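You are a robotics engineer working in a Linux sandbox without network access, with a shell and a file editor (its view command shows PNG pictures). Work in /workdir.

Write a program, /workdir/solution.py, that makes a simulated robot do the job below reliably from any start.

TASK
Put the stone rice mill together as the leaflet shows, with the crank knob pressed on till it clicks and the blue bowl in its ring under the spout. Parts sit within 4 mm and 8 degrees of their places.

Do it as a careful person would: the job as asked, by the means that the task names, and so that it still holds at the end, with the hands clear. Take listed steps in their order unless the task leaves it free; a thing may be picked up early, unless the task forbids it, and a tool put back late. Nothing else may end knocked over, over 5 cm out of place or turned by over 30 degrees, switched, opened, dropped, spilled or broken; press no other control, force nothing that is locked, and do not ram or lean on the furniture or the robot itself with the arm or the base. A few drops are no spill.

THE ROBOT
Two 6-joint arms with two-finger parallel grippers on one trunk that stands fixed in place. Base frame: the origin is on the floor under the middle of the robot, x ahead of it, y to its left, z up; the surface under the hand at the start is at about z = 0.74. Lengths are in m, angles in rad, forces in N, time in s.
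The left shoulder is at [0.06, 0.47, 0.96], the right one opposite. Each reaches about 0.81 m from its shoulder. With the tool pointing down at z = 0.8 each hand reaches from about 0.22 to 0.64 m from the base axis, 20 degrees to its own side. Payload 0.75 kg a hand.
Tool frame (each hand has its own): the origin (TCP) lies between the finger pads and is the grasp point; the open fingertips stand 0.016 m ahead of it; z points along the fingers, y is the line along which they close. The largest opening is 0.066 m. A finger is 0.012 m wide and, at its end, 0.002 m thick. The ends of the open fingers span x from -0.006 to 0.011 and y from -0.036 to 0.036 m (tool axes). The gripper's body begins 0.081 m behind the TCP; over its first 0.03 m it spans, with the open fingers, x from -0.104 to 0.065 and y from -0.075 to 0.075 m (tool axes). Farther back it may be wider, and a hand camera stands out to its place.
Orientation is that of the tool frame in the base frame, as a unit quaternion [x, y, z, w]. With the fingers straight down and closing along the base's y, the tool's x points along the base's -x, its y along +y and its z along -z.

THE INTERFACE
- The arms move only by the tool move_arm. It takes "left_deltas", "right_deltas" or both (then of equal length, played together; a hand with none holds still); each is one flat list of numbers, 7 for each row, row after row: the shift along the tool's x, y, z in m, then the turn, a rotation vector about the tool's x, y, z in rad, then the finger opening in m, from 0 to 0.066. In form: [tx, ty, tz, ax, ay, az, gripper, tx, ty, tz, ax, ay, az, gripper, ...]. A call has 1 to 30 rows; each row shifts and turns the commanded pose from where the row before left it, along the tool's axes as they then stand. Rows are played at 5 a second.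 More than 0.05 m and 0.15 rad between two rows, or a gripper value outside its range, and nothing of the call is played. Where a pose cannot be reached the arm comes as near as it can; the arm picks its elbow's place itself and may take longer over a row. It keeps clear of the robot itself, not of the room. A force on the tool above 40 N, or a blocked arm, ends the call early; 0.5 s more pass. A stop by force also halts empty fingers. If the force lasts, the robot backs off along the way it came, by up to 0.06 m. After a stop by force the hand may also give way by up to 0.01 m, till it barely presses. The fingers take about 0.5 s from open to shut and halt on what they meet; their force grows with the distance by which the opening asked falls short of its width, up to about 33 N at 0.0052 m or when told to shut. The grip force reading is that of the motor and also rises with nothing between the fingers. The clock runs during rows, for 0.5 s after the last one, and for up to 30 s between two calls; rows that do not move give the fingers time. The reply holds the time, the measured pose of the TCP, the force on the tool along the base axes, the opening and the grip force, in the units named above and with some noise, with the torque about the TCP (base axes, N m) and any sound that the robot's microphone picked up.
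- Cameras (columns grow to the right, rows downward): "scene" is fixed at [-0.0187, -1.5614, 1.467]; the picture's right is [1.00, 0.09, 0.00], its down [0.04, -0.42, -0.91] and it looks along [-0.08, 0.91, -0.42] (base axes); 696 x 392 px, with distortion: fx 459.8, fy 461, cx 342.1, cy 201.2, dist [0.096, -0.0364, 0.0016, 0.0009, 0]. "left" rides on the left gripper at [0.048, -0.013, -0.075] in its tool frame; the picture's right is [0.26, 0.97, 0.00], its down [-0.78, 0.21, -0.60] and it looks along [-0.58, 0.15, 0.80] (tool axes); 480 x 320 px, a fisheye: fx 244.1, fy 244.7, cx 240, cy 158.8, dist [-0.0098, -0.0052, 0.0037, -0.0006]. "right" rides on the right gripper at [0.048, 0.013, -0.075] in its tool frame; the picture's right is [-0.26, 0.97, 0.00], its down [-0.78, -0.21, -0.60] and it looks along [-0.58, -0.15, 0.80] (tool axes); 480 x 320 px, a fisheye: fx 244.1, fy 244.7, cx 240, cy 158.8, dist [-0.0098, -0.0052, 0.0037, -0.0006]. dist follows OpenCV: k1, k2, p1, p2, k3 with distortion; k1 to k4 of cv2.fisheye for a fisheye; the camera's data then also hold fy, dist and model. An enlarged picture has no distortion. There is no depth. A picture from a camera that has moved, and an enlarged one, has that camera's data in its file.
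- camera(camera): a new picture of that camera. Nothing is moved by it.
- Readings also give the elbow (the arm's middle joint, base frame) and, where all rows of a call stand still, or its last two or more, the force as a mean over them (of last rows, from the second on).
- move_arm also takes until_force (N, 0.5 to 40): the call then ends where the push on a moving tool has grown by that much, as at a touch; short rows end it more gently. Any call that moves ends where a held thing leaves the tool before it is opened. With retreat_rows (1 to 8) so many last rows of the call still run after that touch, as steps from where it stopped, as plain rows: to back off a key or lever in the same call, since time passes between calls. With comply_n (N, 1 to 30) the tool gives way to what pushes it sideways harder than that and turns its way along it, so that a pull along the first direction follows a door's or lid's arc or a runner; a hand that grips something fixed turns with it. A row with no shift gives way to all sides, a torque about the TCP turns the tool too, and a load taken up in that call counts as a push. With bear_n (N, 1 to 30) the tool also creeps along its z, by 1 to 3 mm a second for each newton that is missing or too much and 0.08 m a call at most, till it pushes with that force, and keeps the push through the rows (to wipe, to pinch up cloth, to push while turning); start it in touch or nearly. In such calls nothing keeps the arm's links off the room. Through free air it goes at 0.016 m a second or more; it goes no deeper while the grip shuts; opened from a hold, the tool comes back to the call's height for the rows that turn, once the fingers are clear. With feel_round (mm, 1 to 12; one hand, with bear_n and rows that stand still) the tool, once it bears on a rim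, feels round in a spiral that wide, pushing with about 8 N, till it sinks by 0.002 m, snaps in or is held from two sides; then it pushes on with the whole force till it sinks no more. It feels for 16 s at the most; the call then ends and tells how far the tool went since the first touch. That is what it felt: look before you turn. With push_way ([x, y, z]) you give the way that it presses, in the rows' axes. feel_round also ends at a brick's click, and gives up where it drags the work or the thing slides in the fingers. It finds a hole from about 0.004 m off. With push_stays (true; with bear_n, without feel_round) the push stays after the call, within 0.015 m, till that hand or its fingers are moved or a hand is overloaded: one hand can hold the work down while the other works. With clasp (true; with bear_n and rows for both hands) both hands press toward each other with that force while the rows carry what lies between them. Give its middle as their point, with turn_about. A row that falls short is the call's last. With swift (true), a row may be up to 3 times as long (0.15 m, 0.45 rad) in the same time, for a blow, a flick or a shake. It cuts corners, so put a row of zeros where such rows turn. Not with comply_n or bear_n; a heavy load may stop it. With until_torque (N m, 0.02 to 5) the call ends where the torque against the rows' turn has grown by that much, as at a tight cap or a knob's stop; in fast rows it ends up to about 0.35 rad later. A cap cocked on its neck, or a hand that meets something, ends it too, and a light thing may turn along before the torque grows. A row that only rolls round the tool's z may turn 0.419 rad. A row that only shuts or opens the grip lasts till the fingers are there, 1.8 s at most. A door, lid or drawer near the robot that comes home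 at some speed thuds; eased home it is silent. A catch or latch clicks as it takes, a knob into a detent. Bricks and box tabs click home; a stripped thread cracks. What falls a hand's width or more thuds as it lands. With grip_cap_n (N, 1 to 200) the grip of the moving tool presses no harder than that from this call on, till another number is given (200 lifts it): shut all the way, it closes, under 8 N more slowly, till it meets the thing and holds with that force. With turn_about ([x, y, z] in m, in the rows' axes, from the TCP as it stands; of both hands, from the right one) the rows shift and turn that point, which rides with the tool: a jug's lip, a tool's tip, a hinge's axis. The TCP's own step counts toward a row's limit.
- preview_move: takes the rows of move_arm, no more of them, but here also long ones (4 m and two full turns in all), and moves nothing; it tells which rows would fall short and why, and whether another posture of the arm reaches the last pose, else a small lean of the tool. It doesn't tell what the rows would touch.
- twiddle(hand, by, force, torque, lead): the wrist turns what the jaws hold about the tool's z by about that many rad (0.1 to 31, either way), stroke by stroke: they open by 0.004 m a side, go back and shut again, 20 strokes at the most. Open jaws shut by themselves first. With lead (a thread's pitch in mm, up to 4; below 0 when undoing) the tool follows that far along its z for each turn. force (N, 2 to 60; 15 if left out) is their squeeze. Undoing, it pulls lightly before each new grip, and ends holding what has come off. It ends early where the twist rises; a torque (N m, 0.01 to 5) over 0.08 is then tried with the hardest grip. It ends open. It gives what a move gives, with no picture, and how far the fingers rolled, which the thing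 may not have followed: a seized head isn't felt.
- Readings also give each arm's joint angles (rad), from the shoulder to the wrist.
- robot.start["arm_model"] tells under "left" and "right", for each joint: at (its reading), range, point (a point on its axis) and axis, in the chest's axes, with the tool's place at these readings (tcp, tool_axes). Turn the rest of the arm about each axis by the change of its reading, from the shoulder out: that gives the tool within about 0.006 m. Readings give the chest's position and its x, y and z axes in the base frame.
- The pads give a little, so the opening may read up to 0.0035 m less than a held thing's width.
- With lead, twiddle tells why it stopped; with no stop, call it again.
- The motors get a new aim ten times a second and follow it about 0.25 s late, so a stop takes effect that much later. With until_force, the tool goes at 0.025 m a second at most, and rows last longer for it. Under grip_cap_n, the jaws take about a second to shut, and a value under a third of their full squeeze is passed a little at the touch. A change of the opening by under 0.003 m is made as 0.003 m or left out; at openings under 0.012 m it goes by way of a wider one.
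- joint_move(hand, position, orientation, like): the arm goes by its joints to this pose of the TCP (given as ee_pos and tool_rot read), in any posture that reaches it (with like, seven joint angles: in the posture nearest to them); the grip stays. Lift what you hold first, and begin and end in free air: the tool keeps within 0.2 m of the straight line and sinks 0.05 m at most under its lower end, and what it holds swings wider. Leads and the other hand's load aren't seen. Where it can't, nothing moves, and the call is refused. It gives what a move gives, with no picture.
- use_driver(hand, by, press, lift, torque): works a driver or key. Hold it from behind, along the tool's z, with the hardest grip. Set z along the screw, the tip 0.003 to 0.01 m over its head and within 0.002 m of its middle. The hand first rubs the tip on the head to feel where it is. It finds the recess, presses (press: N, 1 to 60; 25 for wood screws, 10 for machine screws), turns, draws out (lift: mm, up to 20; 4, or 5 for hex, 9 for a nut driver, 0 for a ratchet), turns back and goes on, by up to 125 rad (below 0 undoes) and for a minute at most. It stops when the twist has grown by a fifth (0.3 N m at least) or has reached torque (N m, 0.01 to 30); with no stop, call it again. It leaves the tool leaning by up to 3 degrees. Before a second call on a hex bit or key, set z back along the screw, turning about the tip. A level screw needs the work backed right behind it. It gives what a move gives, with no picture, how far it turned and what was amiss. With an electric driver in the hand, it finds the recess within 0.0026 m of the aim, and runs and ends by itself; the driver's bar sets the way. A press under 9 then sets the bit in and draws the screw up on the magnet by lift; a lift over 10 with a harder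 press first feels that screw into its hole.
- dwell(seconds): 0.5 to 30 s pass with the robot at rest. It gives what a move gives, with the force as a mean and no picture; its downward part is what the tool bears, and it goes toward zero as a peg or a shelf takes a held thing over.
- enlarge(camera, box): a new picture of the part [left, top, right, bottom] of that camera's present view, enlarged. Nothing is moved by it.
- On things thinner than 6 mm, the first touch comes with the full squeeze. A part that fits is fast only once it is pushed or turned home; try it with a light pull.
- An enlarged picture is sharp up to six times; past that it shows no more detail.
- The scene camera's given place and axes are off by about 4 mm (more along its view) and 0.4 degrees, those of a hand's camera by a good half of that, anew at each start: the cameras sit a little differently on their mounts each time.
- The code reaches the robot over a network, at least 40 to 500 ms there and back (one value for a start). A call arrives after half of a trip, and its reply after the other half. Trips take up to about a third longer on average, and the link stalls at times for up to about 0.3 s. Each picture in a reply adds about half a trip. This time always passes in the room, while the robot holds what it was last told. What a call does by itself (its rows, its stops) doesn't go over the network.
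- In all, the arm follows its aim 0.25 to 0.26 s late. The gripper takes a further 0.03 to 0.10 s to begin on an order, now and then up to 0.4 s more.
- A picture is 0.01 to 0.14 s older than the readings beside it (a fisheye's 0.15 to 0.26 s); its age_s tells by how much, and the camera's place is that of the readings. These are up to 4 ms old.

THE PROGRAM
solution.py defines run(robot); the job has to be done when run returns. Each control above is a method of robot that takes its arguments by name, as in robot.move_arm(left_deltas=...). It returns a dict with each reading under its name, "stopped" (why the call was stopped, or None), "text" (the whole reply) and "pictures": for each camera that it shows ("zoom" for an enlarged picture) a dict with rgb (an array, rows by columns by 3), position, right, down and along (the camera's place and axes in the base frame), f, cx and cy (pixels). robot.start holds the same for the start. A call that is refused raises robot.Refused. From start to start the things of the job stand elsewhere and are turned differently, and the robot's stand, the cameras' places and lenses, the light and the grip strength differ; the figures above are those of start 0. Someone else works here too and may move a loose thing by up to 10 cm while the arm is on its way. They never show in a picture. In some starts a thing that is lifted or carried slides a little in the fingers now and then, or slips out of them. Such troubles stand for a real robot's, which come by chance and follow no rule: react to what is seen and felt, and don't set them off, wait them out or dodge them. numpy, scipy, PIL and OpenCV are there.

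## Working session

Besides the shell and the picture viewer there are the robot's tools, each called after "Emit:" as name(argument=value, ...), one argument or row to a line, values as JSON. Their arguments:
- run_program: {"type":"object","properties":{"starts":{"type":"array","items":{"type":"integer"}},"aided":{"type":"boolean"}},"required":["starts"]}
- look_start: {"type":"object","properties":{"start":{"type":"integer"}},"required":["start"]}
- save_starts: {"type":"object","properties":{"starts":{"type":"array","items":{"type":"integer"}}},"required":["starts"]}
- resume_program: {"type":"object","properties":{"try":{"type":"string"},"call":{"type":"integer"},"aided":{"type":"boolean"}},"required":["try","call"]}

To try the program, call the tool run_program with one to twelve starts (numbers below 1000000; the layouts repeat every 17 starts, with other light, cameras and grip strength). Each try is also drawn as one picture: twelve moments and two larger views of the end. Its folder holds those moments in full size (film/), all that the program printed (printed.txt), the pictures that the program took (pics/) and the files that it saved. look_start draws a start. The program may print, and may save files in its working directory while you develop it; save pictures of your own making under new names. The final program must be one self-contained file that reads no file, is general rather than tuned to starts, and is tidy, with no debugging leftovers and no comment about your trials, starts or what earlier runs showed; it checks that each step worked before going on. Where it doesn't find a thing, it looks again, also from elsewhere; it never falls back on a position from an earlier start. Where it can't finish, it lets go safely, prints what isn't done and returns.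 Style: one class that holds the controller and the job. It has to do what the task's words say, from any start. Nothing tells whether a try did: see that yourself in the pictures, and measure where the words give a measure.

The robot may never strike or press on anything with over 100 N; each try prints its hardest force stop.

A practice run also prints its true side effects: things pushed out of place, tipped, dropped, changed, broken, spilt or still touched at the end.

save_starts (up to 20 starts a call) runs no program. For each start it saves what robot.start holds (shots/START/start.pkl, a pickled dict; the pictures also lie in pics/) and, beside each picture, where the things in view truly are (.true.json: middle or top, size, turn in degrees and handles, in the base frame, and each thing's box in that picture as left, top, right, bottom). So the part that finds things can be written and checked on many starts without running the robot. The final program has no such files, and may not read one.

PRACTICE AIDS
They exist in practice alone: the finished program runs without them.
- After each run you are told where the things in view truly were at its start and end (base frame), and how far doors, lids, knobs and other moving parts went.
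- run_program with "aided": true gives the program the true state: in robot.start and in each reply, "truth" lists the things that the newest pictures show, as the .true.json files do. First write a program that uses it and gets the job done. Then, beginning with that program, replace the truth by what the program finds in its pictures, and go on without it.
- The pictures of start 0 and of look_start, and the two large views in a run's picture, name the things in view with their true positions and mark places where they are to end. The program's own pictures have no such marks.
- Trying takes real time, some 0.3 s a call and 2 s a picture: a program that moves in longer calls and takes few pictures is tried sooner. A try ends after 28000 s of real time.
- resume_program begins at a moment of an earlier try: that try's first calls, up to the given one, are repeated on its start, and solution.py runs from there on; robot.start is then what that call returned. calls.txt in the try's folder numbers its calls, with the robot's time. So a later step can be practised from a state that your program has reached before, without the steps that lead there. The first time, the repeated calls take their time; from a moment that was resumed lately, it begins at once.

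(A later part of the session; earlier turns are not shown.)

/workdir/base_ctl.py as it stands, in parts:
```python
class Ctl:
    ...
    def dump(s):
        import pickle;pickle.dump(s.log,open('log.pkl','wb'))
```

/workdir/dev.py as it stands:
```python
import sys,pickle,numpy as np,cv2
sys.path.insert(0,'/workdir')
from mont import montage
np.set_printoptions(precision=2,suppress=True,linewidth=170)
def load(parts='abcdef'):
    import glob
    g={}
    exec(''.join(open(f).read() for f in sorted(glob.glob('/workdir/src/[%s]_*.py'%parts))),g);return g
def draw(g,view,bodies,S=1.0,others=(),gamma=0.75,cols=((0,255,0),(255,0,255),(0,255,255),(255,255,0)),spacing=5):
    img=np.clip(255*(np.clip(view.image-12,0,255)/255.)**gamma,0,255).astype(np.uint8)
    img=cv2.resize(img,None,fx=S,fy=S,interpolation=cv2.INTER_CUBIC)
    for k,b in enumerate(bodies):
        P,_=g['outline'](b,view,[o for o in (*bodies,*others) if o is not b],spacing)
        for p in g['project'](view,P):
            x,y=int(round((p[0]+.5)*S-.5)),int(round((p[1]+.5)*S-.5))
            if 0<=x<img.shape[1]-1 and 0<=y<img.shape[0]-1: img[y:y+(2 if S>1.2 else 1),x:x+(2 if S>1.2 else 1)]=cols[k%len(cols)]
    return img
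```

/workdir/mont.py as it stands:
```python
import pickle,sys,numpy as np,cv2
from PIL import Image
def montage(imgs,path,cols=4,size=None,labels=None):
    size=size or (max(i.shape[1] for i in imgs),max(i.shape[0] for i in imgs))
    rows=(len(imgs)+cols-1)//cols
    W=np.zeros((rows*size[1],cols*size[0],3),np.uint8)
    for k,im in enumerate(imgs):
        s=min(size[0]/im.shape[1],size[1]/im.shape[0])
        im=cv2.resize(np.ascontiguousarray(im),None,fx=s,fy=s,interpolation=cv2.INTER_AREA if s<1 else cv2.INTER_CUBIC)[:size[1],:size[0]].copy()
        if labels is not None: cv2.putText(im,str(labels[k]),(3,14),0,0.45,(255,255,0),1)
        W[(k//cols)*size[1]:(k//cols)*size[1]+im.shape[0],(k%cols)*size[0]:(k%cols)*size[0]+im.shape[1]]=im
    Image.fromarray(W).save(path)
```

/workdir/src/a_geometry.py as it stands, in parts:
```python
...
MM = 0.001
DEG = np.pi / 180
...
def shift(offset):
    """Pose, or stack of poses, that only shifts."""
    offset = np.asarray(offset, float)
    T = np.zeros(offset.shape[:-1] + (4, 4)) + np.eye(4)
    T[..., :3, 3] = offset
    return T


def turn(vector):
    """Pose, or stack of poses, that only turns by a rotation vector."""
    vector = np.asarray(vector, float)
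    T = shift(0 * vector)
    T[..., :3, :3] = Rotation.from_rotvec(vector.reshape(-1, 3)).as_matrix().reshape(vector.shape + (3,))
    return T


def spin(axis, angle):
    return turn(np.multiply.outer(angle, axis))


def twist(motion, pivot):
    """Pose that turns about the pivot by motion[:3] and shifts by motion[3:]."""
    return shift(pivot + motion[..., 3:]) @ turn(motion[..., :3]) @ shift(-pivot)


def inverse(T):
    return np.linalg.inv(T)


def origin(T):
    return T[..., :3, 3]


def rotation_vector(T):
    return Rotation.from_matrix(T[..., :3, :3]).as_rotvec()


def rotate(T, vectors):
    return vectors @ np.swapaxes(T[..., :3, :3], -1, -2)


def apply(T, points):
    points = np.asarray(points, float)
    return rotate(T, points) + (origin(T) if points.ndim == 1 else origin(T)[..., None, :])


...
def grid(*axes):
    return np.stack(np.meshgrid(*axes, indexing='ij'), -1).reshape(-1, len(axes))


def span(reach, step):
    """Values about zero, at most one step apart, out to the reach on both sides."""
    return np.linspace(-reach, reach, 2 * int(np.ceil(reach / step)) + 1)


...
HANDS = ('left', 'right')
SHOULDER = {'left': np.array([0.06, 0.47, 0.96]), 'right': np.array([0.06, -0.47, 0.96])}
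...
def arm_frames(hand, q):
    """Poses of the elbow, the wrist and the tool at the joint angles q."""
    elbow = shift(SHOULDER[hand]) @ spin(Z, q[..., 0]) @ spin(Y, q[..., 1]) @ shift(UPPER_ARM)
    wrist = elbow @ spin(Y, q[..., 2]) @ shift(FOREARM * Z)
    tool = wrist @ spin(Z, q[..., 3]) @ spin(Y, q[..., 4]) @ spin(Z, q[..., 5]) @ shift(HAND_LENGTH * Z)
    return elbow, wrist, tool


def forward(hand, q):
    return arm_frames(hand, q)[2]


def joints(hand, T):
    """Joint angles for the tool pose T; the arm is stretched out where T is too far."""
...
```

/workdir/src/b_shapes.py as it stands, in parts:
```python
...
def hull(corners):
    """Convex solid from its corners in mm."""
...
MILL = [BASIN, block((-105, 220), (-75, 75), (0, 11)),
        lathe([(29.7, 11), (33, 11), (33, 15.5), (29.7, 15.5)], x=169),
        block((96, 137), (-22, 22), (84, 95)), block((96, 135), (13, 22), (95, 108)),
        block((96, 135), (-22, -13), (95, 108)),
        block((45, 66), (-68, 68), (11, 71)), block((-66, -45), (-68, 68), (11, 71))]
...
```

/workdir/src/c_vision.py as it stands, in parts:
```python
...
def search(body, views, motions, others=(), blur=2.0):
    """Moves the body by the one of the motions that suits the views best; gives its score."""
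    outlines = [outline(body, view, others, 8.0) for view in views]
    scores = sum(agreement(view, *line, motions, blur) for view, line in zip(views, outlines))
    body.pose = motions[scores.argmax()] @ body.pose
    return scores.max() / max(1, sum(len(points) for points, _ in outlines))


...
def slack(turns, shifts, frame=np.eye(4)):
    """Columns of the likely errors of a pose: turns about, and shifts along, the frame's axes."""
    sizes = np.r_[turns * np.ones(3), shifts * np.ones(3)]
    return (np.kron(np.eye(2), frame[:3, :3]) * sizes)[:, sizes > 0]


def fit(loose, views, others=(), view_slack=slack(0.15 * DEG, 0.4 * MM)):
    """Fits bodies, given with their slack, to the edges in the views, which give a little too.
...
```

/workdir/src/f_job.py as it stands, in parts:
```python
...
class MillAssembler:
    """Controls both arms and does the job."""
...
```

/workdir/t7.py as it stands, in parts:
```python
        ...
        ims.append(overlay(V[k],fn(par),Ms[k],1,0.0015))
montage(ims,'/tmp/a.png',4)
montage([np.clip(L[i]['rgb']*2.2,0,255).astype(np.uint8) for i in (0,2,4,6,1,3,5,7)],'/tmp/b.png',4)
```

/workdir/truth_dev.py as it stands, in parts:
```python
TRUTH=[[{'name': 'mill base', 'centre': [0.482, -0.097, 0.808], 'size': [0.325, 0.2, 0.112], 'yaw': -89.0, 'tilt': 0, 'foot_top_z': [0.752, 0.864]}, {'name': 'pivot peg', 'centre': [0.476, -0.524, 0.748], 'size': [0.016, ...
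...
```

Emit:
run_program(
  starts=[2,4,5,9,10,15,23,24,28,30],
)

```text
start 2: the program ran to its end; ended at 126 s after 70 calls; force stops 0; side effects: none; picture: runs/009_start2/film.png
truly, at the start (base frame, m): mill base middle [0.525, 0.074, 0.808], turned -164.0 degrees; pivot peg middle [0.562, -0.365, 0.748], turned 178.0 degrees; bronze bush middle [0.478, -0.249, 0.761], turned -91.0 degrees; top stone middle [0.657, 0.38, 0.782], turned 63.0 degrees; crank pin middle [0.363, -0.3, 0.785], turned -140.0 degrees; crank grip middle [0.497, 0.267, 0.779], turned -14.0 degrees; rice hopper middle [0.698, -0.18, 0.785], turned -126.0 degrees; small blue bowl middle [0.396, -0.168, 0.774], turned -103.0 degrees; crank knob middle [0.49, 0.457, 0.762], turned -13.0 degrees; mill board middle [0.551, 0.078, 0.753], turned -90.0 degrees
truly, at the end (base frame, m): mill base middle [0.525, 0.074, 0.808], turned -164.0 degrees; pivot peg middle [0.562, -0.365, 0.748], turned 178.0 degrees; bronze bush middle [0.478, -0.249, 0.761], turned -91.0 degrees; top stone middle [0.657, 0.38, 0.782], turned 63.0 degrees; crank pin middle [0.363, -0.3, 0.785], turned -140.0 degrees; crank grip middle [0.497, 0.267, 0.779], turned -14.0 degrees; rice hopper middle [0.698, -0.18, 0.785], turned -126.0 degrees; small blue bowl middle [0.396, -0.168, 0.774], turned -103.0 degrees; crank knob middle [0.49, 0.457, 0.762], turned -13.0 degrees; purple puto pack middle [0.546, -0.635, 0.762], turned 3.0 degrees

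start 4: the program ran to its end; ended at 105 s after 63 calls; force stops 0; side effects: none; picture: runs/009_start4/film.png
truly, at the start (base frame, m): mill base middle [0.492, 0.074, 0.808], turned -91.0 degrees; pivot peg middle [0.366, -0.223, 0.775], turned 30.0 degrees; bronze bush middle [0.299, -0.254, 0.761], turned 115.0 degrees; top stone middle [0.546, 0.342, 0.782], turned -83.0 degrees; crank pin middle [0.376, -0.279, 0.797], turned 21.0 degrees; crank grip middle [0.322, 0.176, 0.779], turned 125.0 degrees; rice hopper middle [0.659, -0.24, 0.761], turned 86.0 degrees; small blue bowl middle [0.323, -0.001, 0.773], turned 96.0 degrees; crank knob middle [0.303, 0.113, 0.762], turned -76.0 degrees; mill board middle [0.452, 0.103, 0.753], turned -91.0 degrees
truly, at the end (base frame, m): mill base middle [0.492, 0.074, 0.808], turned -91.0 degrees; pivot peg middle [0.366, -0.223, 0.775], turned 30.0 degrees; bronze bush middle [0.299, -0.254, 0.761], turned 115.0 degrees; top stone middle [0.546, 0.342, 0.782], turned -83.0 degrees; crank pin middle [0.376, -0.279, 0.797], turned 21.0 degrees; crank grip middle [0.322, 0.176, 0.779], turned 125.0 degrees; rice hopper middle [0.659, -0.24, 0.761], turned 86.0 degrees; small blue bowl middle [0.323, -0.001, 0.773], turned 96.0 degrees; crank knob middle [0.303, 0.113, 0.762], turned -76.0 degrees; purple puto pack middle [0.446, -0.585, 0.762], turned 3.0 degrees

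start 5: the program ran to its end; ended at 123 s after 68 calls; force stops 0; side effects: none; picture: runs/009_start5/film.png
truly, at the start (base frame, m): mill base middle [0.54, -0.031, 0.808], turned -89.0 degrees; pivot peg middle [0.374, -0.383, 0.775], turned 169.0 degrees; bronze bush middle [0.444, -0.448, 0.753], turned 0.0 degrees; top stone middle [0.587, 0.281, 0.782], turned -32.0 degrees; crank pin middle [0.429, -0.24, 0.797], turned 19.0 degrees; crank grip middle [0.355, 0.255, 0.779], turned 15.0 degrees; rice hopper middle [0.56, -0.368, 0.785], turned 117.0 degrees; small blue bowl middle [0.339, -0.065, 0.773], turned 115.0 degrees; crank knob middle [0.327, 0.128, 0.762], turned -54.0 degrees; mill board middle [0.5, -0.004, 0.753], turned -89.0 degrees
truly, at the end (base frame, m): mill base middle [0.54, -0.031, 0.808], turned -89.0 degrees; pivot peg middle [0.374, -0.383, 0.775], turned 169.0 degrees; bronze bush middle [0.444, -0.448, 0.753], turned 0.0 degrees; top stone middle [0.587, 0.281, 0.782], turned -32.0 degrees; crank pin middle [0.429, -0.24, 0.797], turned 19.0 degrees; crank grip middle [0.355, 0.255, 0.779], turned 15.0 degrees; rice hopper middle [0.56, -0.368, 0.785], turned 117.0 degrees; small blue bowl middle [0.339, -0.065, 0.773], turned 115.0 degrees; crank knob middle [0.327, 0.128, 0.762], turned -54.0 degrees

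start 9: the program ran to its end; ended at 121 s after 67 calls; force stops 0; side effects: none; picture: runs/009_start9/film.png
truly, at the start (base frame, m): mill base middle [0.559, 0.139, 0.808], turned -3.0 degrees; pivot peg middle [0.39, -0.274, 0.748], turned -1.0 degrees; bronze bush middle [0.399, -0.123, 0.761], turned 27.0 degrees; top stone middle [0.543, 0.427, 0.782], turned 165.0 degrees; crank pin middle [0.586, -0.233, 0.797], turned -7.0 degrees; crank grip middle [0.398, 0.361, 0.779], turned 179.0 degrees; rice hopper middle [0.633, -0.141, 0.785], turned -35.0 degrees; small blue bowl middle [0.315, -0.118, 0.773], turned 2.0 degrees; crank knob middle [0.316, 0.256, 0.762], turned -169.0 degrees; mill board middle [0.484, 0.181, 0.753], turned -89.0 degrees
truly, at the end (base frame, m): mill base middle [0.559, 0.139, 0.808], turned -3.0 degrees; pivot peg middle [0.39, -0.274, 0.748], turned -1.0 degrees; bronze bush middle [0.399, -0.123, 0.761], turned 27.0 degrees; top stone middle [0.543, 0.427, 0.782], turned 165.0 degrees; crank pin middle [0.586, -0.233, 0.797], turned -7.0 degrees; crank grip middle [0.398, 0.361, 0.779], turned 179.0 degrees; rice hopper middle [0.633, -0.141, 0.785], turned -35.0 degrees; small blue bowl middle [0.315, -0.118, 0.773], turned 2.0 degrees; crank knob middle [0.316, 0.256, 0.762], turned -169.0 degrees; purple puto pack middle [0.496, -0.535, 0.762], turned 3.0 degrees

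start 10: the program ran to its end; ended at 123 s after 70 calls; force stops 0; side effects: none; picture: runs/009_start10/film.png
truly, at the start (base frame, m): mill base middle [0.491, -0.099, 0.808], turned -90.0 degrees; pivot peg middle [0.492, -0.459, 0.775], turned -36.0 degrees; bronze bush middle [0.402, -0.388, 0.761], turned 126.0 degrees; top stone middle [0.497, 0.211, 0.782], turned 45.0 degrees; crank pin middle [0.453, -0.391, 0.797], turned -86.0 degrees; crank grip middle [0.295, 0.057, 0.779], turned 0.0 degrees; rice hopper middle [0.663, -0.427, 0.761], turned -92.0 degrees; small blue bowl middle [0.309, -0.217, 0.773], turned -177.0 degrees; crank knob middle [0.284, 0.227, 0.762], turned -82.0 degrees; mill board middle [0.451, -0.072, 0.753], turned -90.0 degrees
truly, at the end (base frame, m): mill base middle [0.491, -0.099, 0.808], turned -90.0 degrees; pivot peg middle [0.492, -0.459, 0.775], turned -36.0 degrees; bronze bush middle [0.402, -0.388, 0.761], turned 126.0 degrees; top stone middle [0.497, 0.211, 0.782], turned 45.0 degrees; crank pin middle [0.453, -0.391, 0.797], turned -86.0 degrees; crank grip middle [0.295, 0.057, 0.779], turned 0.0 degrees; rice hopper middle [0.663, -0.427, 0.761], turned -92.0 degrees; small blue bowl middle [0.309, -0.217, 0.773], turned -177.0 degrees; crank knob middle [0.284, 0.227, 0.762], turned -82.0 degrees

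start 15: the program ran to its end; ended at 105 s after 63 calls; force stops 0; side effects: none; picture: runs/009_start15/film.png
truly, at the start (base frame, m): mill base middle [0.496, 0.222, 0.808], turned -89.0 degrees; pivot peg middle [0.294, -0.199, 0.748], turned -179.0 degrees; bronze bush middle [0.354, -0.058, 0.761], turned 178.0 degrees; top stone middle [0.538, 0.52, 0.782], turned -128.0 degrees; crank pin middle [0.295, 0.072, 0.797], turned 132.0 degrees; crank grip middle [0.391, 0.505, 0.779], turned 57.0 degrees; rice hopper middle [0.578, 0.006, 0.785], turned 31.0 degrees; small blue bowl middle [0.325, 0.195, 0.773], turned 67.0 degrees; crank knob middle [0.236, 0.298, 0.75], turned -32.0 degrees; mill board middle [0.456, 0.248, 0.753], turned -89.0 degrees
truly, at the end (base frame, m): mill base middle [0.496, 0.222, 0.808], turned -89.0 degrees; pivot peg middle [0.294, -0.199, 0.748], turned -179.0 degrees; bronze bush middle [0.354, -0.058, 0.761], turned 178.0 degrees; top stone middle [0.538, 0.52, 0.782], turned -128.0 degrees; crank pin middle [0.295, 0.072, 0.797], turned 132.0 degrees; crank grip middle [0.391, 0.505, 0.779], turned 57.0 degrees; rice hopper middle [0.578, 0.006, 0.785], turned 31.0 degrees; small blue bowl middle [0.325, 0.195, 0.773], turned 67.0 degrees; crank knob middle [0.236, 0.298, 0.75], turned -32.0 degrees; purple puto pack middle [0.446, -0.485, 0.762], turned 3.0 degrees

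start 23: the program ran to its end; ended at 117 s after 67 calls; force stops 0; side effects: none; picture: runs/009_start23/film.png
truly, at the start (base frame, m): mill base middle [0.533, 0.054, 0.808], turned -89.0 degrees; pivot peg middle [0.349, 0.104, 0.775], turned 2.0 degrees; bronze bush middle [0.543, -0.186, 0.761], turned 163.0 degrees; top stone middle [0.562, 0.378, 0.782], turned -98.0 degrees; crank pin middle [0.417, -0.325, 0.797], turned -3.0 degrees; crank grip middle [0.423, 0.376, 0.779], turned 95.0 degrees; rice hopper middle [0.692, -0.184, 0.773], turned 109.0 degrees; small blue bowl middle [0.337, 0.005, 0.773], turned -2.0 degrees; crank knob middle [0.429, 0.435, 0.762], turned -15.0 degrees; mill board middle [0.492, 0.08, 0.753], turned -89.0 degrees
truly, at the end (base frame, m): mill base middle [0.533, 0.054, 0.808], turned -89.0 degrees; pivot peg middle [0.349, 0.104, 0.775], turned 2.0 degrees; bronze bush middle [0.543, -0.186, 0.761], turned 163.0 degrees; top stone middle [0.562, 0.378, 0.782], turned -98.0 degrees; crank pin middle [0.417, -0.325, 0.797], turned -3.0 degrees; crank grip middle [0.423, 0.376, 0.779], turned 95.0 degrees; rice hopper middle [0.692, -0.184, 0.773], turned 109.0 degrees; small blue bowl middle [0.337, 0.005, 0.773], turned -2.0 degrees; crank knob middle [0.429, 0.435, 0.762], turned -15.0 degrees; purple puto pack middle [0.496, -0.635, 0.762], turned 3.0 degrees

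start 24: the program ran to its end; ended at 111 s after 66 calls; force stops 0; side effects: none; picture: runs/009_start24/film.png
truly, at the start (base frame, m): mill base middle [0.586, 0.006, 0.808], turned -93.0 degrees; pivot peg middle [0.389, -0.24, 0.775], turned -138.0 degrees; bronze bush middle [0.588, -0.386, 0.761], turned -54.0 degrees; top stone middle [0.638, 0.265, 0.782], turned 167.0 degrees; crank pin middle [0.422, -0.387, 0.785], turned 12.0 degrees; crank grip middle [0.46, 0.185, 0.779], turned 20.0 degrees; rice hopper middle [0.663, -0.26, 0.785], turned -167.0 degrees; small blue bowl middle [0.393, -0.101, 0.773], turned 146.0 degrees; crank knob middle [0.472, 0.358, 0.762], turned -93.0 degrees; mill board middle [0.548, 0.036, 0.753], turned -93.0 degrees
truly, at the end (base frame, m): mill base middle [0.586, 0.006, 0.808], turned -93.0 degrees; pivot peg middle [0.389, -0.24, 0.775], turned -138.0 degrees; bronze bush middle [0.588, -0.386, 0.761], turned -54.0 degrees; top stone middle [0.638, 0.265, 0.782], turned 167.0 degrees; crank pin middle [0.422, -0.387, 0.785], turned 12.0 degrees; crank grip middle [0.46, 0.185, 0.779], turned 20.0 degrees; rice hopper middle [0.663, -0.26, 0.785], turned -167.0 degrees; small blue bowl middle [0.393, -0.101, 0.773], turned 146.0 degrees; crank knob middle [0.472, 0.358, 0.762], turned -93.0 degrees

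start 28: the program ran to its end; ended at 117 s after 69 calls; force stops 0; side effects: none; picture: runs/009_start28/film.png
truly, at the start (base frame, m): mill base middle [0.492, -0.187, 0.808], turned -88.0 degrees; pivot peg middle [0.244, -0.352, 0.748], turned -76.0 degrees; bronze bush middle [0.493, -0.471, 0.761], turned 15.0 degrees; top stone middle [0.483, 0.109, 0.782], turned -70.0 degrees; crank pin middle [0.395, -0.49, 0.797], turned -46.0 degrees; crank grip middle [0.318, 0.107, 0.779], turned 85.0 degrees; rice hopper middle [0.658, -0.275, 0.773], turned -97.0 degrees; small blue bowl middle [0.475, -0.569, 0.773], turned -4.0 degrees; crank knob middle [0.286, 0.24, 0.762], turned 22.0 degrees; mill board middle [0.452, -0.16, 0.753], turned -88.0 degrees
truly, at the end (base frame, m): mill base middle [0.492, -0.187, 0.808], turned -88.0 degrees; pivot peg middle [0.244, -0.352, 0.748], turned -76.0 degrees; bronze bush middle [0.493, -0.471, 0.761], turned 15.0 degrees; top stone middle [0.483, 0.109, 0.782], turned -70.0 degrees; crank pin middle [0.395, -0.49, 0.797], turned -46.0 degrees; crank grip middle [0.318, 0.107, 0.779], turned 85.0 degrees; rice hopper middle [0.658, -0.275, 0.773], turned -97.0 degrees; small blue bowl middle [0.475, -0.569, 0.773], turned -4.0 degrees; crank knob middle [0.286, 0.24, 0.762], turned 22.0 degrees; mill board middle [0.452, -0.16, 0.753], turned -88.0 degrees

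start 30: the program ran to its end; ended at 120 s after 68 calls; force stops 0; side effects: none; picture: runs/009_start30/film.png
truly, at the start (base frame, m): mill base middle [0.541, 0.001, 0.808], turned -90.0 degrees; pivot peg middle [0.377, -0.421, 0.748], turned -175.0 degrees; bronze bush middle [0.46, -0.361, 0.761], turned 28.0 degrees; top stone middle [0.507, 0.321, 0.782], turned -76.0 degrees; crank pin middle [0.469, -0.293, 0.797], turned 65.0 degrees; crank grip middle [0.406, 0.192, 0.779], turned -109.0 degrees; rice hopper middle [0.701, -0.304, 0.773], turned -114.0 degrees; small blue bowl middle [0.324, 0.05, 0.773], turned -146.0 degrees; crank knob middle [0.328, 0.38, 0.762], turned -33.0 degrees; mill board middle [0.501, 0.028, 0.753], turned -90.0 degrees
truly, at the end (base frame, m): mill base middle [0.541, 0.001, 0.808], turned -90.0 degrees; pivot peg middle [0.377, -0.421, 0.748], turned -175.0 degrees; bronze bush middle [0.46, -0.361, 0.761], turned 28.0 degrees; top stone middle [0.507, 0.321, 0.782], turned -76.0 degrees; crank pin middle [0.469, -0.293, 0.797], turned 65.0 degrees; crank grip middle [0.406, 0.192, 0.779], turned -109.0 degrees; rice hopper middle [0.701, -0.304, 0.773], turned -114.0 degrees; small blue bowl middle [0.324, 0.05, 0.773], turned -146.0 degrees; crank knob middle [0.328, 0.38, 0.762], turned -33.0 degrees
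```

```bash
cd /workdir && for d in runs/009*; do echo $d $(grep -c sight $d/log.txt) $(grep sight $d/log.txt | awk '{print $3}' | sort | head -2); grep -v -e sight -e True $d/log.txt | cut -c1-120; done
```

```text
runs/009_start10 17 0.77 0.81
calib 136.6230502128601 89.3 [492.88 -44.03 751.36] -90.05516422680168 {'left': array([172.48, 171.15, 157.91], dtype=fl
left [ 0.41  0.01  0.25 -1.51 -0.7  -0.51  0.2   0.08  0.07] [-0.57  0.49  0.58]
right [ 0.88 -0.06  0.37 -2.32 -1.55 -1.4   0.27  0.18  0.08] [ 0.88  0.52 -7.72]
runs/009_start15 16 0.79 0.8
calib 138.6491756439209 80.4 [490.62 282.63 751.64] -88.32741253049896 {'left': array([164.76, 162.02, 149.48], dtype=fl
left [-0.65 -0.07  0.53  2.15  0.61 -1.92 -0.    0.27  0.17] [-1.1   1.93  4.47]
right [ 0.51  0.3  -0.17 -1.15  0.71 -2.85 -0.24 -0.28 -0.25] [ 0.65  1.76 -0.01]
runs/009_start2 17 0.79 0.79
calib 144.75478219985962 92.2 [579.75  89.51 752.79] -164.08003876282186 {'left': array([159.94, 155.47, 147.96], dtype=
left [-1.22  0.13 -0.09  2.41 -1.1   0.53  0.23 -0.09 -0.03] [-0.92 -1.28  0.37]
right [-0.69 -0.12  0.02  1.73  0.93 -2.48  0.12  0.09  0.01] [ 1.34  3.59 -6.38]
runs/009_start23 17 0.8 0.82
calib 140.54512524604797 88.6 [533.51 109.32 752.15] -88.78127163097415 {'left': array([186.54, 179.76, 168.99], dtype=f
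left [ 1.3  -0.34  0.55 -3.41 -0.73  1.53 -0.32 -0.22 -0.15] [ 0.99  1.94 -0.98]
right [-0.67 -0.25 -0.09  1.5   0.01  2.79  0.06  0.37  0.39] [-2.63  0.34 -2.05]
runs/009_start24 17 0.79 0.8
calib 137.60508179664612 84.8 [588.54  71.06 752.33] -92.10946312538518 {'left': array([198.76, 184.74, 171.14], dtype=f
left [ 1.01  0.03 -0.03 -1.01  1.61  0.72  0.12 -0.03 -0.01] [-0.17 -0.68 -1.81]
right [ 1.42  0.19 -0.34 -1.41 -1.48  0.93 -0.01  0.08  0.04] [1.44 0.91 1.74]
runs/009_start28 18 0.38 0.8
calib 150.27268981933594 90.4 [ 489.36 -134.02  750.11] -88.88218709240722 {'left': array([151.85, 150.41, 151.51], dtyp
left [-1.85  0.28  0.09  4.02 -2.01 -1.72  0.08  0.11  0.08] [-0.79  1.82 -3.72]
right [ 0.24  0.19  0.55 -2.7   0.37 -4.65 -0.24 -0.25 -0.34] [5.11 2.3  1.88]
runs/009_start30 17 0.82 0.82
calib 141.70320796966553 88.9 [550.94  59.09 753.62] -89.62030092920315 {'left': array([141.39, 136.61, 127.35], dtype=f
left [ 1.01 -0.1   0.08 -1.92 -2.28  2.15  0.12  0.19  0.12] [1.59 1.72 0.09]
right [ 0.17  0.27 -0.38 -0.53 -2.77  3.49 -0.12 -0.04 -0.04] [ 3.68  0.02 -2.78]
runs/009_start4 17 0.77 0.78
calib 142.8164577484131 82.1 [499.54 130.8  753.11] -90.83054760070009 {'left': array([166.84, 157.73, 142.64], dtype=fl
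left [ 0.85  0.05 -0.25 -2.01 -1.17  1.63 -0.09 -0.18 -0.11] [ 0.24 -1.29  0.08]
right [-1.79 -0.21 -0.1   4.06 -0.46  0.97 -0.1  -0.05 -0.  ] [-0.82  1.07 -3.23]
runs/009_start5 17 0.78 0.84
calib 144.29644465446472 91.0 [532.26  28.76 752.92] -89.26939403692275 {'left': array([167.13, 162.6 , 149.58], dtype=f
left [-0.86 -0.2   0.42  2.69  1.85  3.76 -0.09 -0.28 -0.11] [-1.11  1.29  3.72]
right [ 0.1  -0.3  -0.18  0.67  1.65  3.29  0.07  0.22  0.18] [ 0.33  2.49 -7.61]
runs/009_start9 17 0.79 0.82
calib 145.61553764343262 90.1 [501.89 147.22 751.85] -2.08215953969328 {'left': array([154.31, 148.33, 141.59], dtype=fl
left [ 0.15  0.17 -0.01  1.92  0.83 -0.11  0.01  0.18  0.14] [-0.73  0.66 -0.02]
right [ 0.4  -0.05  0.02  0.38 -1.93 -1.81  0.04 -0.1  -0.06] [-1.55  1.07 -5.59]
```

```bash
cd /workdir && cat >> dev.py <<'E'
def unpack(d):
    from types import SimpleNamespace as NS
    v=NS(**d);v.image=cv2.imdecode(d['image'],1).astype(np.float32)+12;v.directions={};return v
def datasets():
    import glob
    return {int(p.split('start')[1].split('/')[0]):p for p in sorted(glob.glob('/workdir/runs/00[89]_*/data.pkl'))}
def truth(start):
    from truth_dev import TRUTH
    return {t['name']:t for t in TRUTH[start%17]}
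E
cat > /tmp/t.py <<'E'
from dev import *
G=load('abcde');globals().update(G)
out={}
for s,p in datasets().items():
    D=pickle.load(open(p,'rb'));S=[]
    for d in D['views']:
        if d['tag']!='calib': continue
        v=unpack(d);m=Record(shape=MILL,pose=D['mill'])
        for _ in range(2): fit([(m,slack(3*DEG,10*MM))],[v])
        if m.match>0.6: S.append(dict(hand=v.hand,read=v.read,seen=inverse(v.pose)@m.pose,match=m.match,doubt=m.doubt))
    v={h:[d for d in D['views'] if d['hand']==h][0] for h in HANDS}
    mount={h:inverse(v[h]['tool'])@v[h]['pose']@inverse(twist(D['errors'][h][6:],np.zeros(3))) for h in HANDS}
    t=truth(s)['mill base'];T=shift([*t['centre'][:2],0.752])@spin(Z,t['yaw']*DEG)@shift([-0.0575,0,0])
    out[s]=dict(S=S,mount=mount,T=T,errors=D['errors'])
    print(s,len(S),(origin(D['mill'])-origin(T))*1e3,[origin(mount[h])*1e3 for h in HANDS],np.sqrt(np.mean([np.diag(x['doubt']) for x in S],0))/np.r_[[DEG]*3,[MM]*3])
pickle.dump(out,open('/tmp/sight.pkl','wb'))
E
python3 - < /tmp/t.py
```

```text
0 17 [ 0.51  3.49 -0.37] [array([ 48.28, -11.48, -75.6 ]), array([ 46.42,  13.09, -74.75])] [0.18 0.19 0.19 0.83 0.83 0.73]
10 17 [ 1.88 -2.53 -0.64] [array([ 46.35, -13.31, -75.63]), array([ 48.27,  12.4 , -74.53])] [0.18 0.19 0.2  0.84 0.84 0.75]
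15 16 [-4.38  3.14 -0.36] [array([ 47.06, -11.39, -75.73]), array([ 46.8 ,  11.89, -74.78])] [0.17 0.18 0.17 0.88 0.86 0.8 ]
2 17 [-0.52 -0.34  0.79] [array([ 48.74, -11.18, -75.75]), array([ 46.27,  12.87, -75.08])] [0.18 0.17 0.17 0.83 0.89 0.78]
23 17 [ 1.51 -2.17  0.15] [array([ 47.55, -14.68, -75.65]), array([ 49.12,  12.84, -74.74])] [0.17 0.18 0.17 0.84 0.85 0.74]
24 17 [-0.47  7.64  0.33] [array([ 48.54, -10.69, -75.55]), array([ 46.4 ,  13.09, -74.65])] [0.17 0.18 0.17 0.84 0.87 0.76]
28 18 [-0.63 -4.48 -1.89] [array([ 49.51, -13.05, -75.54]), array([ 47.67,  13.99, -74.65])] [0.21 0.21 0.21 0.89 0.9  0.85]
30 17 [9.94 0.59 1.62] [array([ 48.5 , -13.53, -75.41]), array([ 47.99,  13.49, -74.79])] [0.17 0.18 0.17 0.82 0.84 0.74]
4 17 [ 6.54 -0.69  1.11] [array([ 47.99, -13.98, -75.45]), array([ 48.59,  13.3 , -74.53])] [0.17 0.18 0.17 0.83 0.83 0.72]
5 17 [-6.73  2.27  0.92] [array([ 46.95, -13.18, -75.35]), array([ 48.72,  11.8 , -74.61])] [0.18 0.18 0.18 0.82 0.83 0.73]
9 17 [ 0.31  5.21 -0.15] [array([ 49.03, -13.54, -75.51]), array([ 48.42,  13.65, -74.91])] [0.18 0.17 0.17 0.84 0.83 0.72]
```

```bash
cd /workdir && cat > t10.py <<'E'
from dev import *
G=load('abcde');globals().update(G)
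out=pickle.load(open('/tmp/sight.pkl','rb'))
def torques(hand,q):
    el,wr,tl=arm_frames(hand,q);sh=SHOULDER[hand]
    ax1=el[...,:3,1];a4=wr[...,:3,2];a5=(wr@spin(Z,q[...,3]))[...,:3,1];a6=tl[...,:3,2]
    cg=apply(tl,np.array([0.0,0,-0.11]));cf=(origin(el)+origin(wr))/2;cu=(sh+origin(el))/2
    tq=lambda a,p,c,m:(np.cross(c-p,-m*9.8*Z)*a).sum(-1)
    return np.stack([0*q[...,0],tq(ax1,sh,cg,1)+tq(ax1,sh,cf,1)+tq(ax1,sh,cu,.8),tq(ax1,origin(el),cg,1)+tq(ax1,origin(el),cf,1),tq(a4,origin(wr),cg,1),tq(a5,origin(wr),cg,1),0*q[...,0]],-1)
def solve(s,mode,fixed=True):
    o=out[s];R={h:np.array([x['read'] for x in o['S'] if x['hand']==h]) for h in HANDS};Sn={h:np.array([x['seen'] for x in o['S'] if x['hand']==h]) for h in HANDS}
    Q={h:joints(h,R[h]) for h in HANDS};TQ={h:torques(h,Q[h]) for h in HANDS}
    n=20;sg=np.r_[[3*DEG]*6,[.3*DEG]*3,[4*MM]*3,[.002 if 'sag' in mode else 1e-7]*2,[.01 if 'sag' in mode else 1e-7]*2,.01 if 'foc' in mode else 1e-7,[.002 if 'len' in mode else 1e-7]*3]
    def res(x,pr=True):
        B=o['T']@shift(x[-4:-1]*MM)@spin(Z,x[-1]*DEG);r=[]
        for k,h in enumerate(HANDS):
            p=x[k*n:(k+1)*n]*sg;q=Q[h]+p[:6]+TQ[h]*np.r_[0,p[12:16],0]
            T=shift(p[17:20])@forward(h,q)@o['mount'][h]@twist(p[6:12],np.zeros(3));seen=Sn[h].copy();c=apply(seen,0.1*Z);seen[:,2,3]+=p[16]*c[:,2]
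            e=inverse(B)@T@seen;r.append(np.c_[rotation_vector(e)/(.25*DEG),(apply(e,.1*Z)-.1*Z)/(.6*MM)])
        r=np.concatenate(r)
        return np.r_[r.ravel(),x[:2*n],x[-4:]/(np.array([.4,.4,.2,.3]) if fixed else [99,99,2,99])] if pr else r
    z=least_squares(res,np.zeros(2*n+4),loss='soft_l1');r=res(z.x,False)
    return z.cost,np.sqrt((r[:,:3]**2).mean())*.25,np.sqrt((r[:,3:]**2).mean())*.6,z.x[-4:],z.x[:2*n].reshape(2,n)*sg
if __name__=='__main__':
  for mode in('','sag','foc','len','sag foc len'):
    for fixed in (True,False):
        A=[solve(s,mode,fixed) for s in out];P=np.concatenate([a[4] for a in A])
        print('%-12s'%mode,fixed,'cost',np.mean([a[0] for a in A]).round(1),'deg,mm',np.mean([a[1:3] for a in A],0),'mill rms',np.sqrt(np.mean([a[3]**2 for a in A],0)))
        if fixed: print('    mount',P[:,9:12].mean(0)*1e3,P[:,9:12].std(0)*1e3,'sag',P[:,12:16].mean(0)*1e3,P[:,12:16].std(0)*1e3,'foc%',(P[:,16].mean()*100).round(2),(P[:,16].std()*100).round(2),'len',P[:,17:].mean(0)*1e3,P[:,17:].std(0)*1e3,'j',P[:,:6].std(0)/DEG)
E
time python3 t10.py
```

```text
             True cost 24.7 deg,mm [0.15 0.37] mill rms [1.29 3.07 0.03 0.38]
    mount [ 0.31  0.86 -1.9 ] [1.82 1.45 3.78] sag [-0. -0.  0. -0.] [0. 0. 0. 0.] foc% -0.0 0.0 len [ 0. -0. -0.] [0. 0. 0.] j [0.89 0.19 0.28 2.23 1.27 2.21]
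             False cost 14.7 deg,mm [0.14 0.28] mill rms [3.38 4.53 1.05 0.57]
sag          True cost 21.0 deg,mm [0.15 0.33] mill rms [0.66 2.11 0.03 0.36]
    mount [ 0.25  0.59 -1.57] [1.79 1.62 3.75] sag [ 0.13 -0.07  2.24  0.48] [0.68 0.37 4.25 2.37] foc% -0.0 0.0 len [-0. -0. -0.] [0. 0. 0.] j [0.85 0.59 0.33 2.22 1.28 2.19]
sag          False cost 13.0 deg,mm [0.12 0.25] mill rms [3.5  4.48 1.   0.58]
foc          True cost 24.1 deg,mm [0.15 0.35] mill rms [1.28 3.01 0.03 0.37]
    mount [ 0.26  0.85 -1.03] [1.8  1.45 3.43] sag [-0. -0.  0.  0.] [0. 0. 0. 0.] foc% -0.28 0.23 len [ 0. -0. -0.] [0. 0. 0.] j [0.89 0.19 0.29 2.23 1.28 2.23]
foc          False cost 14.1 deg,mm [0.14 0.27] mill rms [3.38 4.51 1.05 0.56]
len          True cost 16.4 deg,mm [0.12 0.28] mill rms [0.05 0.09 0.01 0.3 ]
    mount [ 0.29  0.93 -1.89] [1.66 1.35 3.42] sag [ 0.  0.  0. -0.] [0. 0. 0. 0.] foc% -0.0 0.0 len [-0.43  0.11 -0.27] [3.72 2.15 0.94] j [0.76 0.15 0.29 2.22 1.28 2.25]
len          False cost 13.6 deg,mm [0.12 0.27] mill rms [3.35 4.39 0.62 0.57]
sag foc len  True cost 14.4 deg,mm [0.12 0.24] mill rms [0.05 0.09 0.01 0.29]
    mount [ 0.22  0.64 -0.72] [1.66 1.46 3.04] sag [ 0.13 -0.01  2.21  1.07] [0.24 0.25 3.07 2.11] foc% -0.26 0.19 len [-0.29  0.09 -0.02] [3.54 1.97 0.77] j [0.76 0.26 0.29 2.22 1.29 2.25]
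sag foc len  False cost 11.7 deg,mm [0.11 0.23] mill rms [3.54 4.37 0.54 0.58]
real	1m27.215s
user	2m47.762s
sys	0m0.178s
```

```bash
cd /workdir && export OMP_NUM_THREADS=1 OPENBLAS_NUM_THREADS=1 && cat > /tmp/t.py <<'E'
from dev import *
G=load('abcde');globals().update(G)
def tips(p):
    out=[]
    for side in(1,-1):
        secs=[((p[0],p[1]),p[2],16.5),((p[3],p[4]),p[5],-20)]
        out.append(hull([(x,side*(33+y),z) for xs,t,z in secs for x in xs for y in(0,t)]))
    return out
p=[-3,7,1.5,-9,17,15]
ims=[];R=[]
for s,path in datasets().items():
    D=pickle.load(open(path,'rb'))
    for h in HANDS:
        V=[unpack(d) for d in D['views'] if d['hand']==h and d['tag'] in('calib','survey')][1:12:2];r=[]
        for v in V:
            v.blockers=[];b=Record(shape=tips(p),pose=v.tool)
            search(b,[v],shift(rotate(v.tool,grid(span(3*MM,.5*MM),span(3*MM,.5*MM),span(6*MM,1*MM)))))
            for _ in range(2): fit([(b,slack(0,3*MM,v.tool))],[v],view_slack=slack(0,1e-6))
            r.append([*origin(inverse(v.tool)@b.pose)*1e3,b.match])
        r=np.array(r);print(s,h,np.median(r,0),r.std(0),D['errors'][h][9:]*1e3);R.append(np.median(r,0))
        if len(ims)<6: ims.append(draw(G,v,[b],gamma=.5,spacing=3))
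print(np.mean(R,0),np.std(R,0))
montage(ims,'/tmp/a.png',3)
E
python3 - < /tmp/t.py
```

```text
0 left [ 1.96  0.22 -3.67  0.61] [0.09 0.08 0.45 0.02] [ 0.54 -0.36 -3.51]
0 right [ 0.27  1.73 -2.88  0.68] [0.04 0.06 0.34 0.02] [-0.83 -1.17 -2.33]
10 left [ 0.14 -1.49 -3.68  0.58] [0.02 0.02 0.18 0.02] [-0.57  0.49  0.58]
10 right [ 2.13  1.11 -3.83  0.6 ] [0.14 0.06 0.48 0.01] [ 0.88  0.52 -7.72]
15 left [ 0.66  0.44 -3.61  0.66] [0.06 0.12 0.56 0.02] [-1.1   1.93  4.47]
15 right [-0.76  1.47 -2.11  0.54] [0.16 0.14 0.91 0.01] [ 0.65  1.76 -0.01]
2 left [ 2.43  1.16 -3.69  0.56] [0.09 0.14 0.62 0.01] [-0.92 -1.28  0.37]
2 right [ 0.21  1.38 -4.55  0.6 ] [0.09 0.13 0.65 0.01] [ 1.34  3.59 -6.38]
23 left [ 1.78 -1.62 -3.78  0.56] [0.03 0.11 0.4  0.02] [ 0.99  1.94 -0.98]
23 right [ 3.17  0.13 -2.47  0.6 ] [0.04 0.09 0.46 0.01] [-2.63  0.34 -2.05]
24 left [ 2.08  1.46 -3.14  0.59] [0.07 0.1  0.5  0.02] [-0.17 -0.68 -1.81]
24 right [ 0.61  1.21 -3.52  0.51] [0.03 0.23 0.7  0.02] [1.44 0.91 1.74]
28 left [ 2.65 -2.05 -0.7   0.71] [0.08 0.17 0.63 0.03] [-0.79  1.82 -3.72]
28 right [ 1.7   3.2  -2.25  0.53] [0.08 0.15 0.36 0.01] [5.11 2.3  1.88]
30 left [ 2.11 -1.14 -3.91  0.7 ] [0.06 0.17 0.73 0.02] [1.59 1.72 0.09]
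30 right [ 2.04  1.47 -3.49  0.66] [0.42 0.2  2.51 0.05] [ 3.68  0.02 -2.78]
4 left [ 1.73 -0.93 -3.68  0.55] [0.06 0.04 0.27 0.02] [ 0.24 -1.29  0.08]
4 right [ 2.9   0.74 -3.9   0.58] [0.04 0.1  0.3  0.01] [-0.82  1.07 -3.23]
5 left [ 0.58 -0.58 -3.91  0.57] [0.08 0.09 0.59 0.02] [-1.11  1.29  3.72]
5 right [ 2.39 -0.68 -2.05  0.59] [0.1  0.1  0.73 0.01] [ 0.33  2.49 -7.61]
9 left [ 3.12 -1.23 -3.41  0.61] [0.06 0.08 0.4  0.02] [-0.73  0.66 -0.02]
9 right [ 2.38  1.98 -2.41  0.58] [0.04 0.1  0.35 0.05] [-1.55  1.07 -5.59]
[ 1.65  0.36 -3.21  0.6 ] [1.06 1.36 0.86 0.05]
```

View /tmp/a.png

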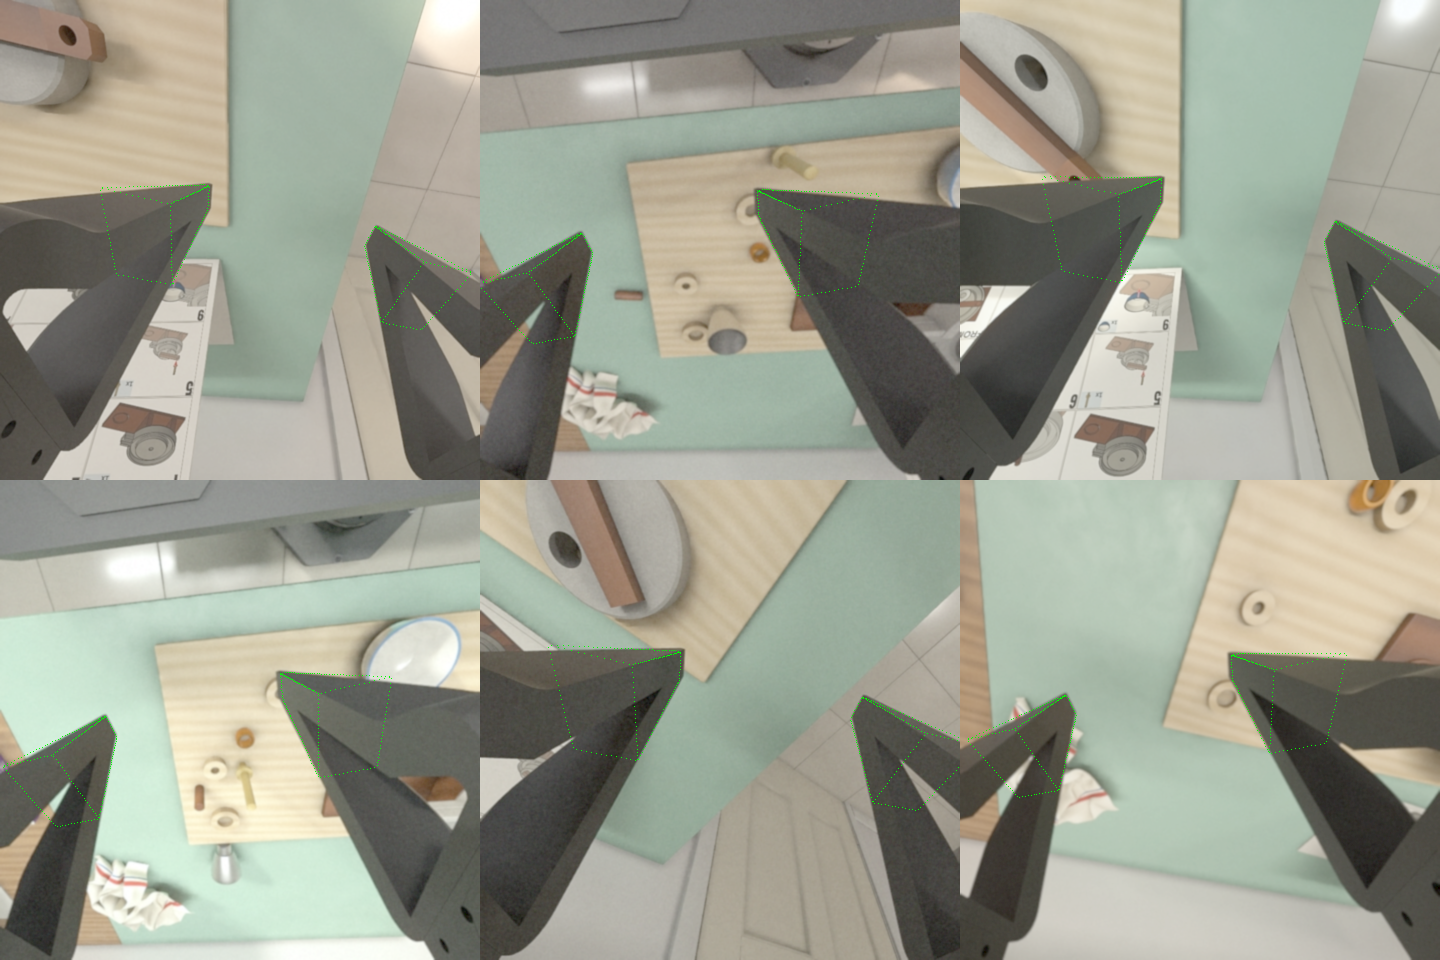

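```bash
cd /workdir && export OMP_NUM_THREADS=1 && cat > /tmp/t.py <<'E'
from dev import *
G=load('abcdef');globals().update(G)
tp=MillAssembler.told_pose
rp=lambda s,h:shift(s[h+'_ee_pos'])@turn(Rotation.from_quat(s[h+'_tool_rot']).as_rotvec())
for st,f in((0,'runs/005_start0/log.pkl'),(4,'runs/005_start4/log.pkl')):
    L=pickle.load(open(f,'rb'));S=pickle.load(open(f'shots/{st}/start.pkl','rb'))
    for h in HANDS:
        M=np.array([inverse(rp(p['state'],h))@tp(p) for p in L if p['cam']==h]);M0=inverse(rp(S,h))@tp(S['pictures'][h])
        print(st,h,origin(M).mean(0)*1e3,origin(M).std(0)*1e3,origin(M0)*1e3,rotation_vector(inverse(M0)@M).mean(0)/DEG)
for st in range(17):
    S=pickle.load(open(f'shots/{st}/start.pkl','rb'))
    print(st,*[np.r_[origin(M)*1e3,rotation_vector(M)/DEG] for M in [inverse(rp(S,h))@tp(S['pictures'][h]) for h in HANDS]])
E
python3 - < /tmp/t.py
```

```text
0 left [ 48.48 -12.3  -76.05] [0.28 0.47 0.21] [ 48.28 -11.48 -75.6 ] [-0.01 -0.07  0.09]
0 right [ 47.31  11.79 -74.45] [0.38 0.33 0.25] [ 46.42  13.09 -74.75] [ 0.06  0.03 -0.04]
4 left [ 47.17 -13.77 -75.33] [0.56 0.39 0.34] [ 47.99 -13.98 -75.45] [-0.09 -0.02  0.08]
4 right [ 47.91  13.56 -74.82] [0.36 0.15 0.29] [ 48.59  13.3  -74.53] [-0.03  0.15  0.1 ]
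0 [ 48.28 -11.48 -75.6  -31.2  -23.92  72.38] [ 46.42  13.09 -74.75 -25.77 -33.47 100.82]
1 [ 47.93 -11.18 -75.2  -31.16 -24.07  72.38] [ 46.52  12.74 -74.62 -25.62 -33.36 100.91]
2 [ 48.74 -11.18 -75.75 -31.22 -24.02  72.37] [ 46.27  12.87 -75.08 -25.65 -33.37 100.91]
3 [ 47.38 -11.43 -75.48 -30.99 -23.94  72.38] [ 47.03  12.04 -74.92 -25.65 -33.45 100.75]
4 [ 47.99 -13.98 -75.45 -31.05 -23.84  72.3 ] [ 48.59  13.3  -74.53 -25.55 -33.32 100.73]
5 [ 46.95 -13.18 -75.35 -31.06 -24.04  72.39] [ 48.72  11.8  -74.61 -25.65 -33.47 100.71]
6 [ 47.8  -14.13 -75.43 -31.17 -24.    72.44] [ 48.64  13.3  -74.68 -25.68 -33.43 100.85]
7 [ 46.23 -11.43 -75.69 -31.09 -24.03  72.51] [ 47.15  11.24 -74.59 -25.6  -33.45 100.86]
8 [ 46.23 -12.67 -75.54 -31.17 -23.99  72.41] [ 48.43  11.4  -74.81 -25.74 -33.39 100.81]
9 [ 49.03 -13.54 -75.51 -31.08 -23.94  72.41] [ 48.42  13.65 -74.91 -25.61 -33.34 100.78]
10 [ 46.35 -13.31 -75.63 -31.12 -24.11  72.39] [ 48.27  12.4  -74.53 -25.66 -33.53 100.88]
11 [ 46.03 -12.12 -75.36 -31.12 -23.91  72.39] [ 47.54  11.16 -74.63 -25.69 -33.35 100.81]
12 [ 46.68 -12.82 -75.52 -31.04 -23.9   72.39] [ 48.35  11.59 -74.82 -25.62 -33.3  100.81]
13 [ 49.   -12.29 -75.22 -31.1  -24.08  72.47] [ 47.1   13.49 -74.9  -25.6  -33.45 100.82]
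14 [ 49.15 -13.14 -75.2  -31.11 -24.01  72.46] [ 47.61  14.18 -74.75 -25.63 -33.46 100.83]
15 [ 47.06 -11.39 -75.73 -31.18 -23.98  72.46] [ 46.8   11.89 -74.78 -25.6  -33.47 100.75]
16 [ 46.36 -11.62 -75.7  -31.23 -23.91  72.51] [ 47.28  11.14 -74.91 -25.7  -33.25 100.93]
```

```bash
cd /workdir && export OMP_NUM_THREADS=1 && cat > /tmp/t.py <<'E'
from dev import *
G=load('abcdef');globals().update(G)
tp=MillAssembler.told_pose
rp=lambda s,h:shift(s[h+'_ee_pos'])@turn(Rotation.from_quat(s[h+'_tool_rot']).as_rotvec())
for st,f in((0,'runs/005_start0/log.pkl'),(4,'runs/005_start4/log.pkl')):
    L=pickle.load(open(f,'rb'));S=pickle.load(open(f'shots/{st}/start.pkl','rb'))
    for h in HANDS:
      for par in (0,1):
        P=[p for p in L if p['cam']==h][par::2]
        R=np.array([rp(p['state'],h) for p in P]);C=np.array([tp(p) for p in P])
        A=np.concatenate([np.c_[r[:3,:3],np.eye(3)] for r in R]);b=(origin(C)-origin(R)).ravel()
        x=np.linalg.lstsq(A,b,rcond=None)[0];print(st,h,par,x*1e3,((A@x-b).reshape(-1,3)).std(0)*1e3,'start',(origin(tp(S['pictures'][h]))-apply(rp(S,h),x[:3]))*1e3)
      if st==0 and h=='left': print((origin(C)-origin(R@shift([.0477,-.0125,-.0752])))[:12]*1e3)
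for st in range(0,17,2):
    S=pickle.load(open(f'shots/{st}/start.pkl','rb'))
    print(st,*[(origin(tp(S['pictures'][h]))-apply(rp(S,h),[.0477,-.0125*(1 if h=='left' else -1),-.0752]))*1e3 for h in HANDS])
E
python3 - < /tmp/t.py
```

```text
0 left 0 [ 47.62 -12.58 -74.98  -0.51   1.28   0.58] [0.15 0.19 0.18] start [-0.65  1.09  0.65]
0 left 1 [ 47.65 -12.58 -74.96  -0.5    1.25   0.62] [0.17 0.18 0.17] start [-0.62  1.09  0.66]
[[-0.64  0.92  0.33]
 [-0.52  1.04  0.45]
 [-0.47  0.85  0.47]
 [ 0.03  1.3   0.47]
 [-0.48  1.01  0.7 ]
 [-0.83  1.23  0.43]
 [-0.31  1.41  0.62]
 [-0.38  1.33  0.05]
 [-0.36  1.23  0.35]
 [-0.55  1.06  0.63]
 [-0.45  0.75  0.55]
 [-0.46  0.9   0.06]]
0 right 0 [ 47.89  12.72 -74.82   1.26  -0.05  -0.06] [0.15 0.13 0.11] start [ 1.47  0.38 -0.09]
0 right 1 [ 47.88  12.75 -74.91   1.29  -0.04  -0.15] [0.16 0.14 0.13] start [ 1.45  0.35 -0.18]
4 left 0 [ 47.64 -12.55 -75.14  -0.32  -1.43   0.39] [0.16 0.13 0.15] start [-0.36 -1.44  0.28]
4 left 1 [ 47.64 -12.53 -75.15  -0.33  -1.42   0.38] [0.16 0.12 0.15] start [-0.36 -1.46  0.27]
4 right 0 [ 47.74  12.48 -74.99  -0.93   0.69  -0.23] [0.14 0.17 0.15] start [-0.86  0.81 -0.47]
4 right 1 [ 47.71  12.46 -74.97  -0.96   0.68  -0.24] [0.15 0.17 0.17] start [-0.89  0.83 -0.45]
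0 [-0.57  1.02  0.42] [ 1.27  0.59 -0.47]
2 [-1.03  1.32  0.57] [ 1.43  0.38 -0.13]
4 [-0.3  -1.49  0.22] [-0.9   0.79 -0.67]
6 [-0.1  -1.63  0.21] [-0.95  0.79 -0.53]
8 [ 1.48 -0.18  0.33] [-0.73 -1.11 -0.37]
10 [ 1.35 -0.82  0.41] [-0.58 -0.11 -0.67]
12 [ 1.02 -0.33  0.31] [-0.65 -0.91 -0.37]
14 [-1.45 -0.64  0.  ] [ 0.07  1.68 -0.47]
16 [1.35 0.86 0.5 ] [ 0.42 -1.36 -0.29]
```

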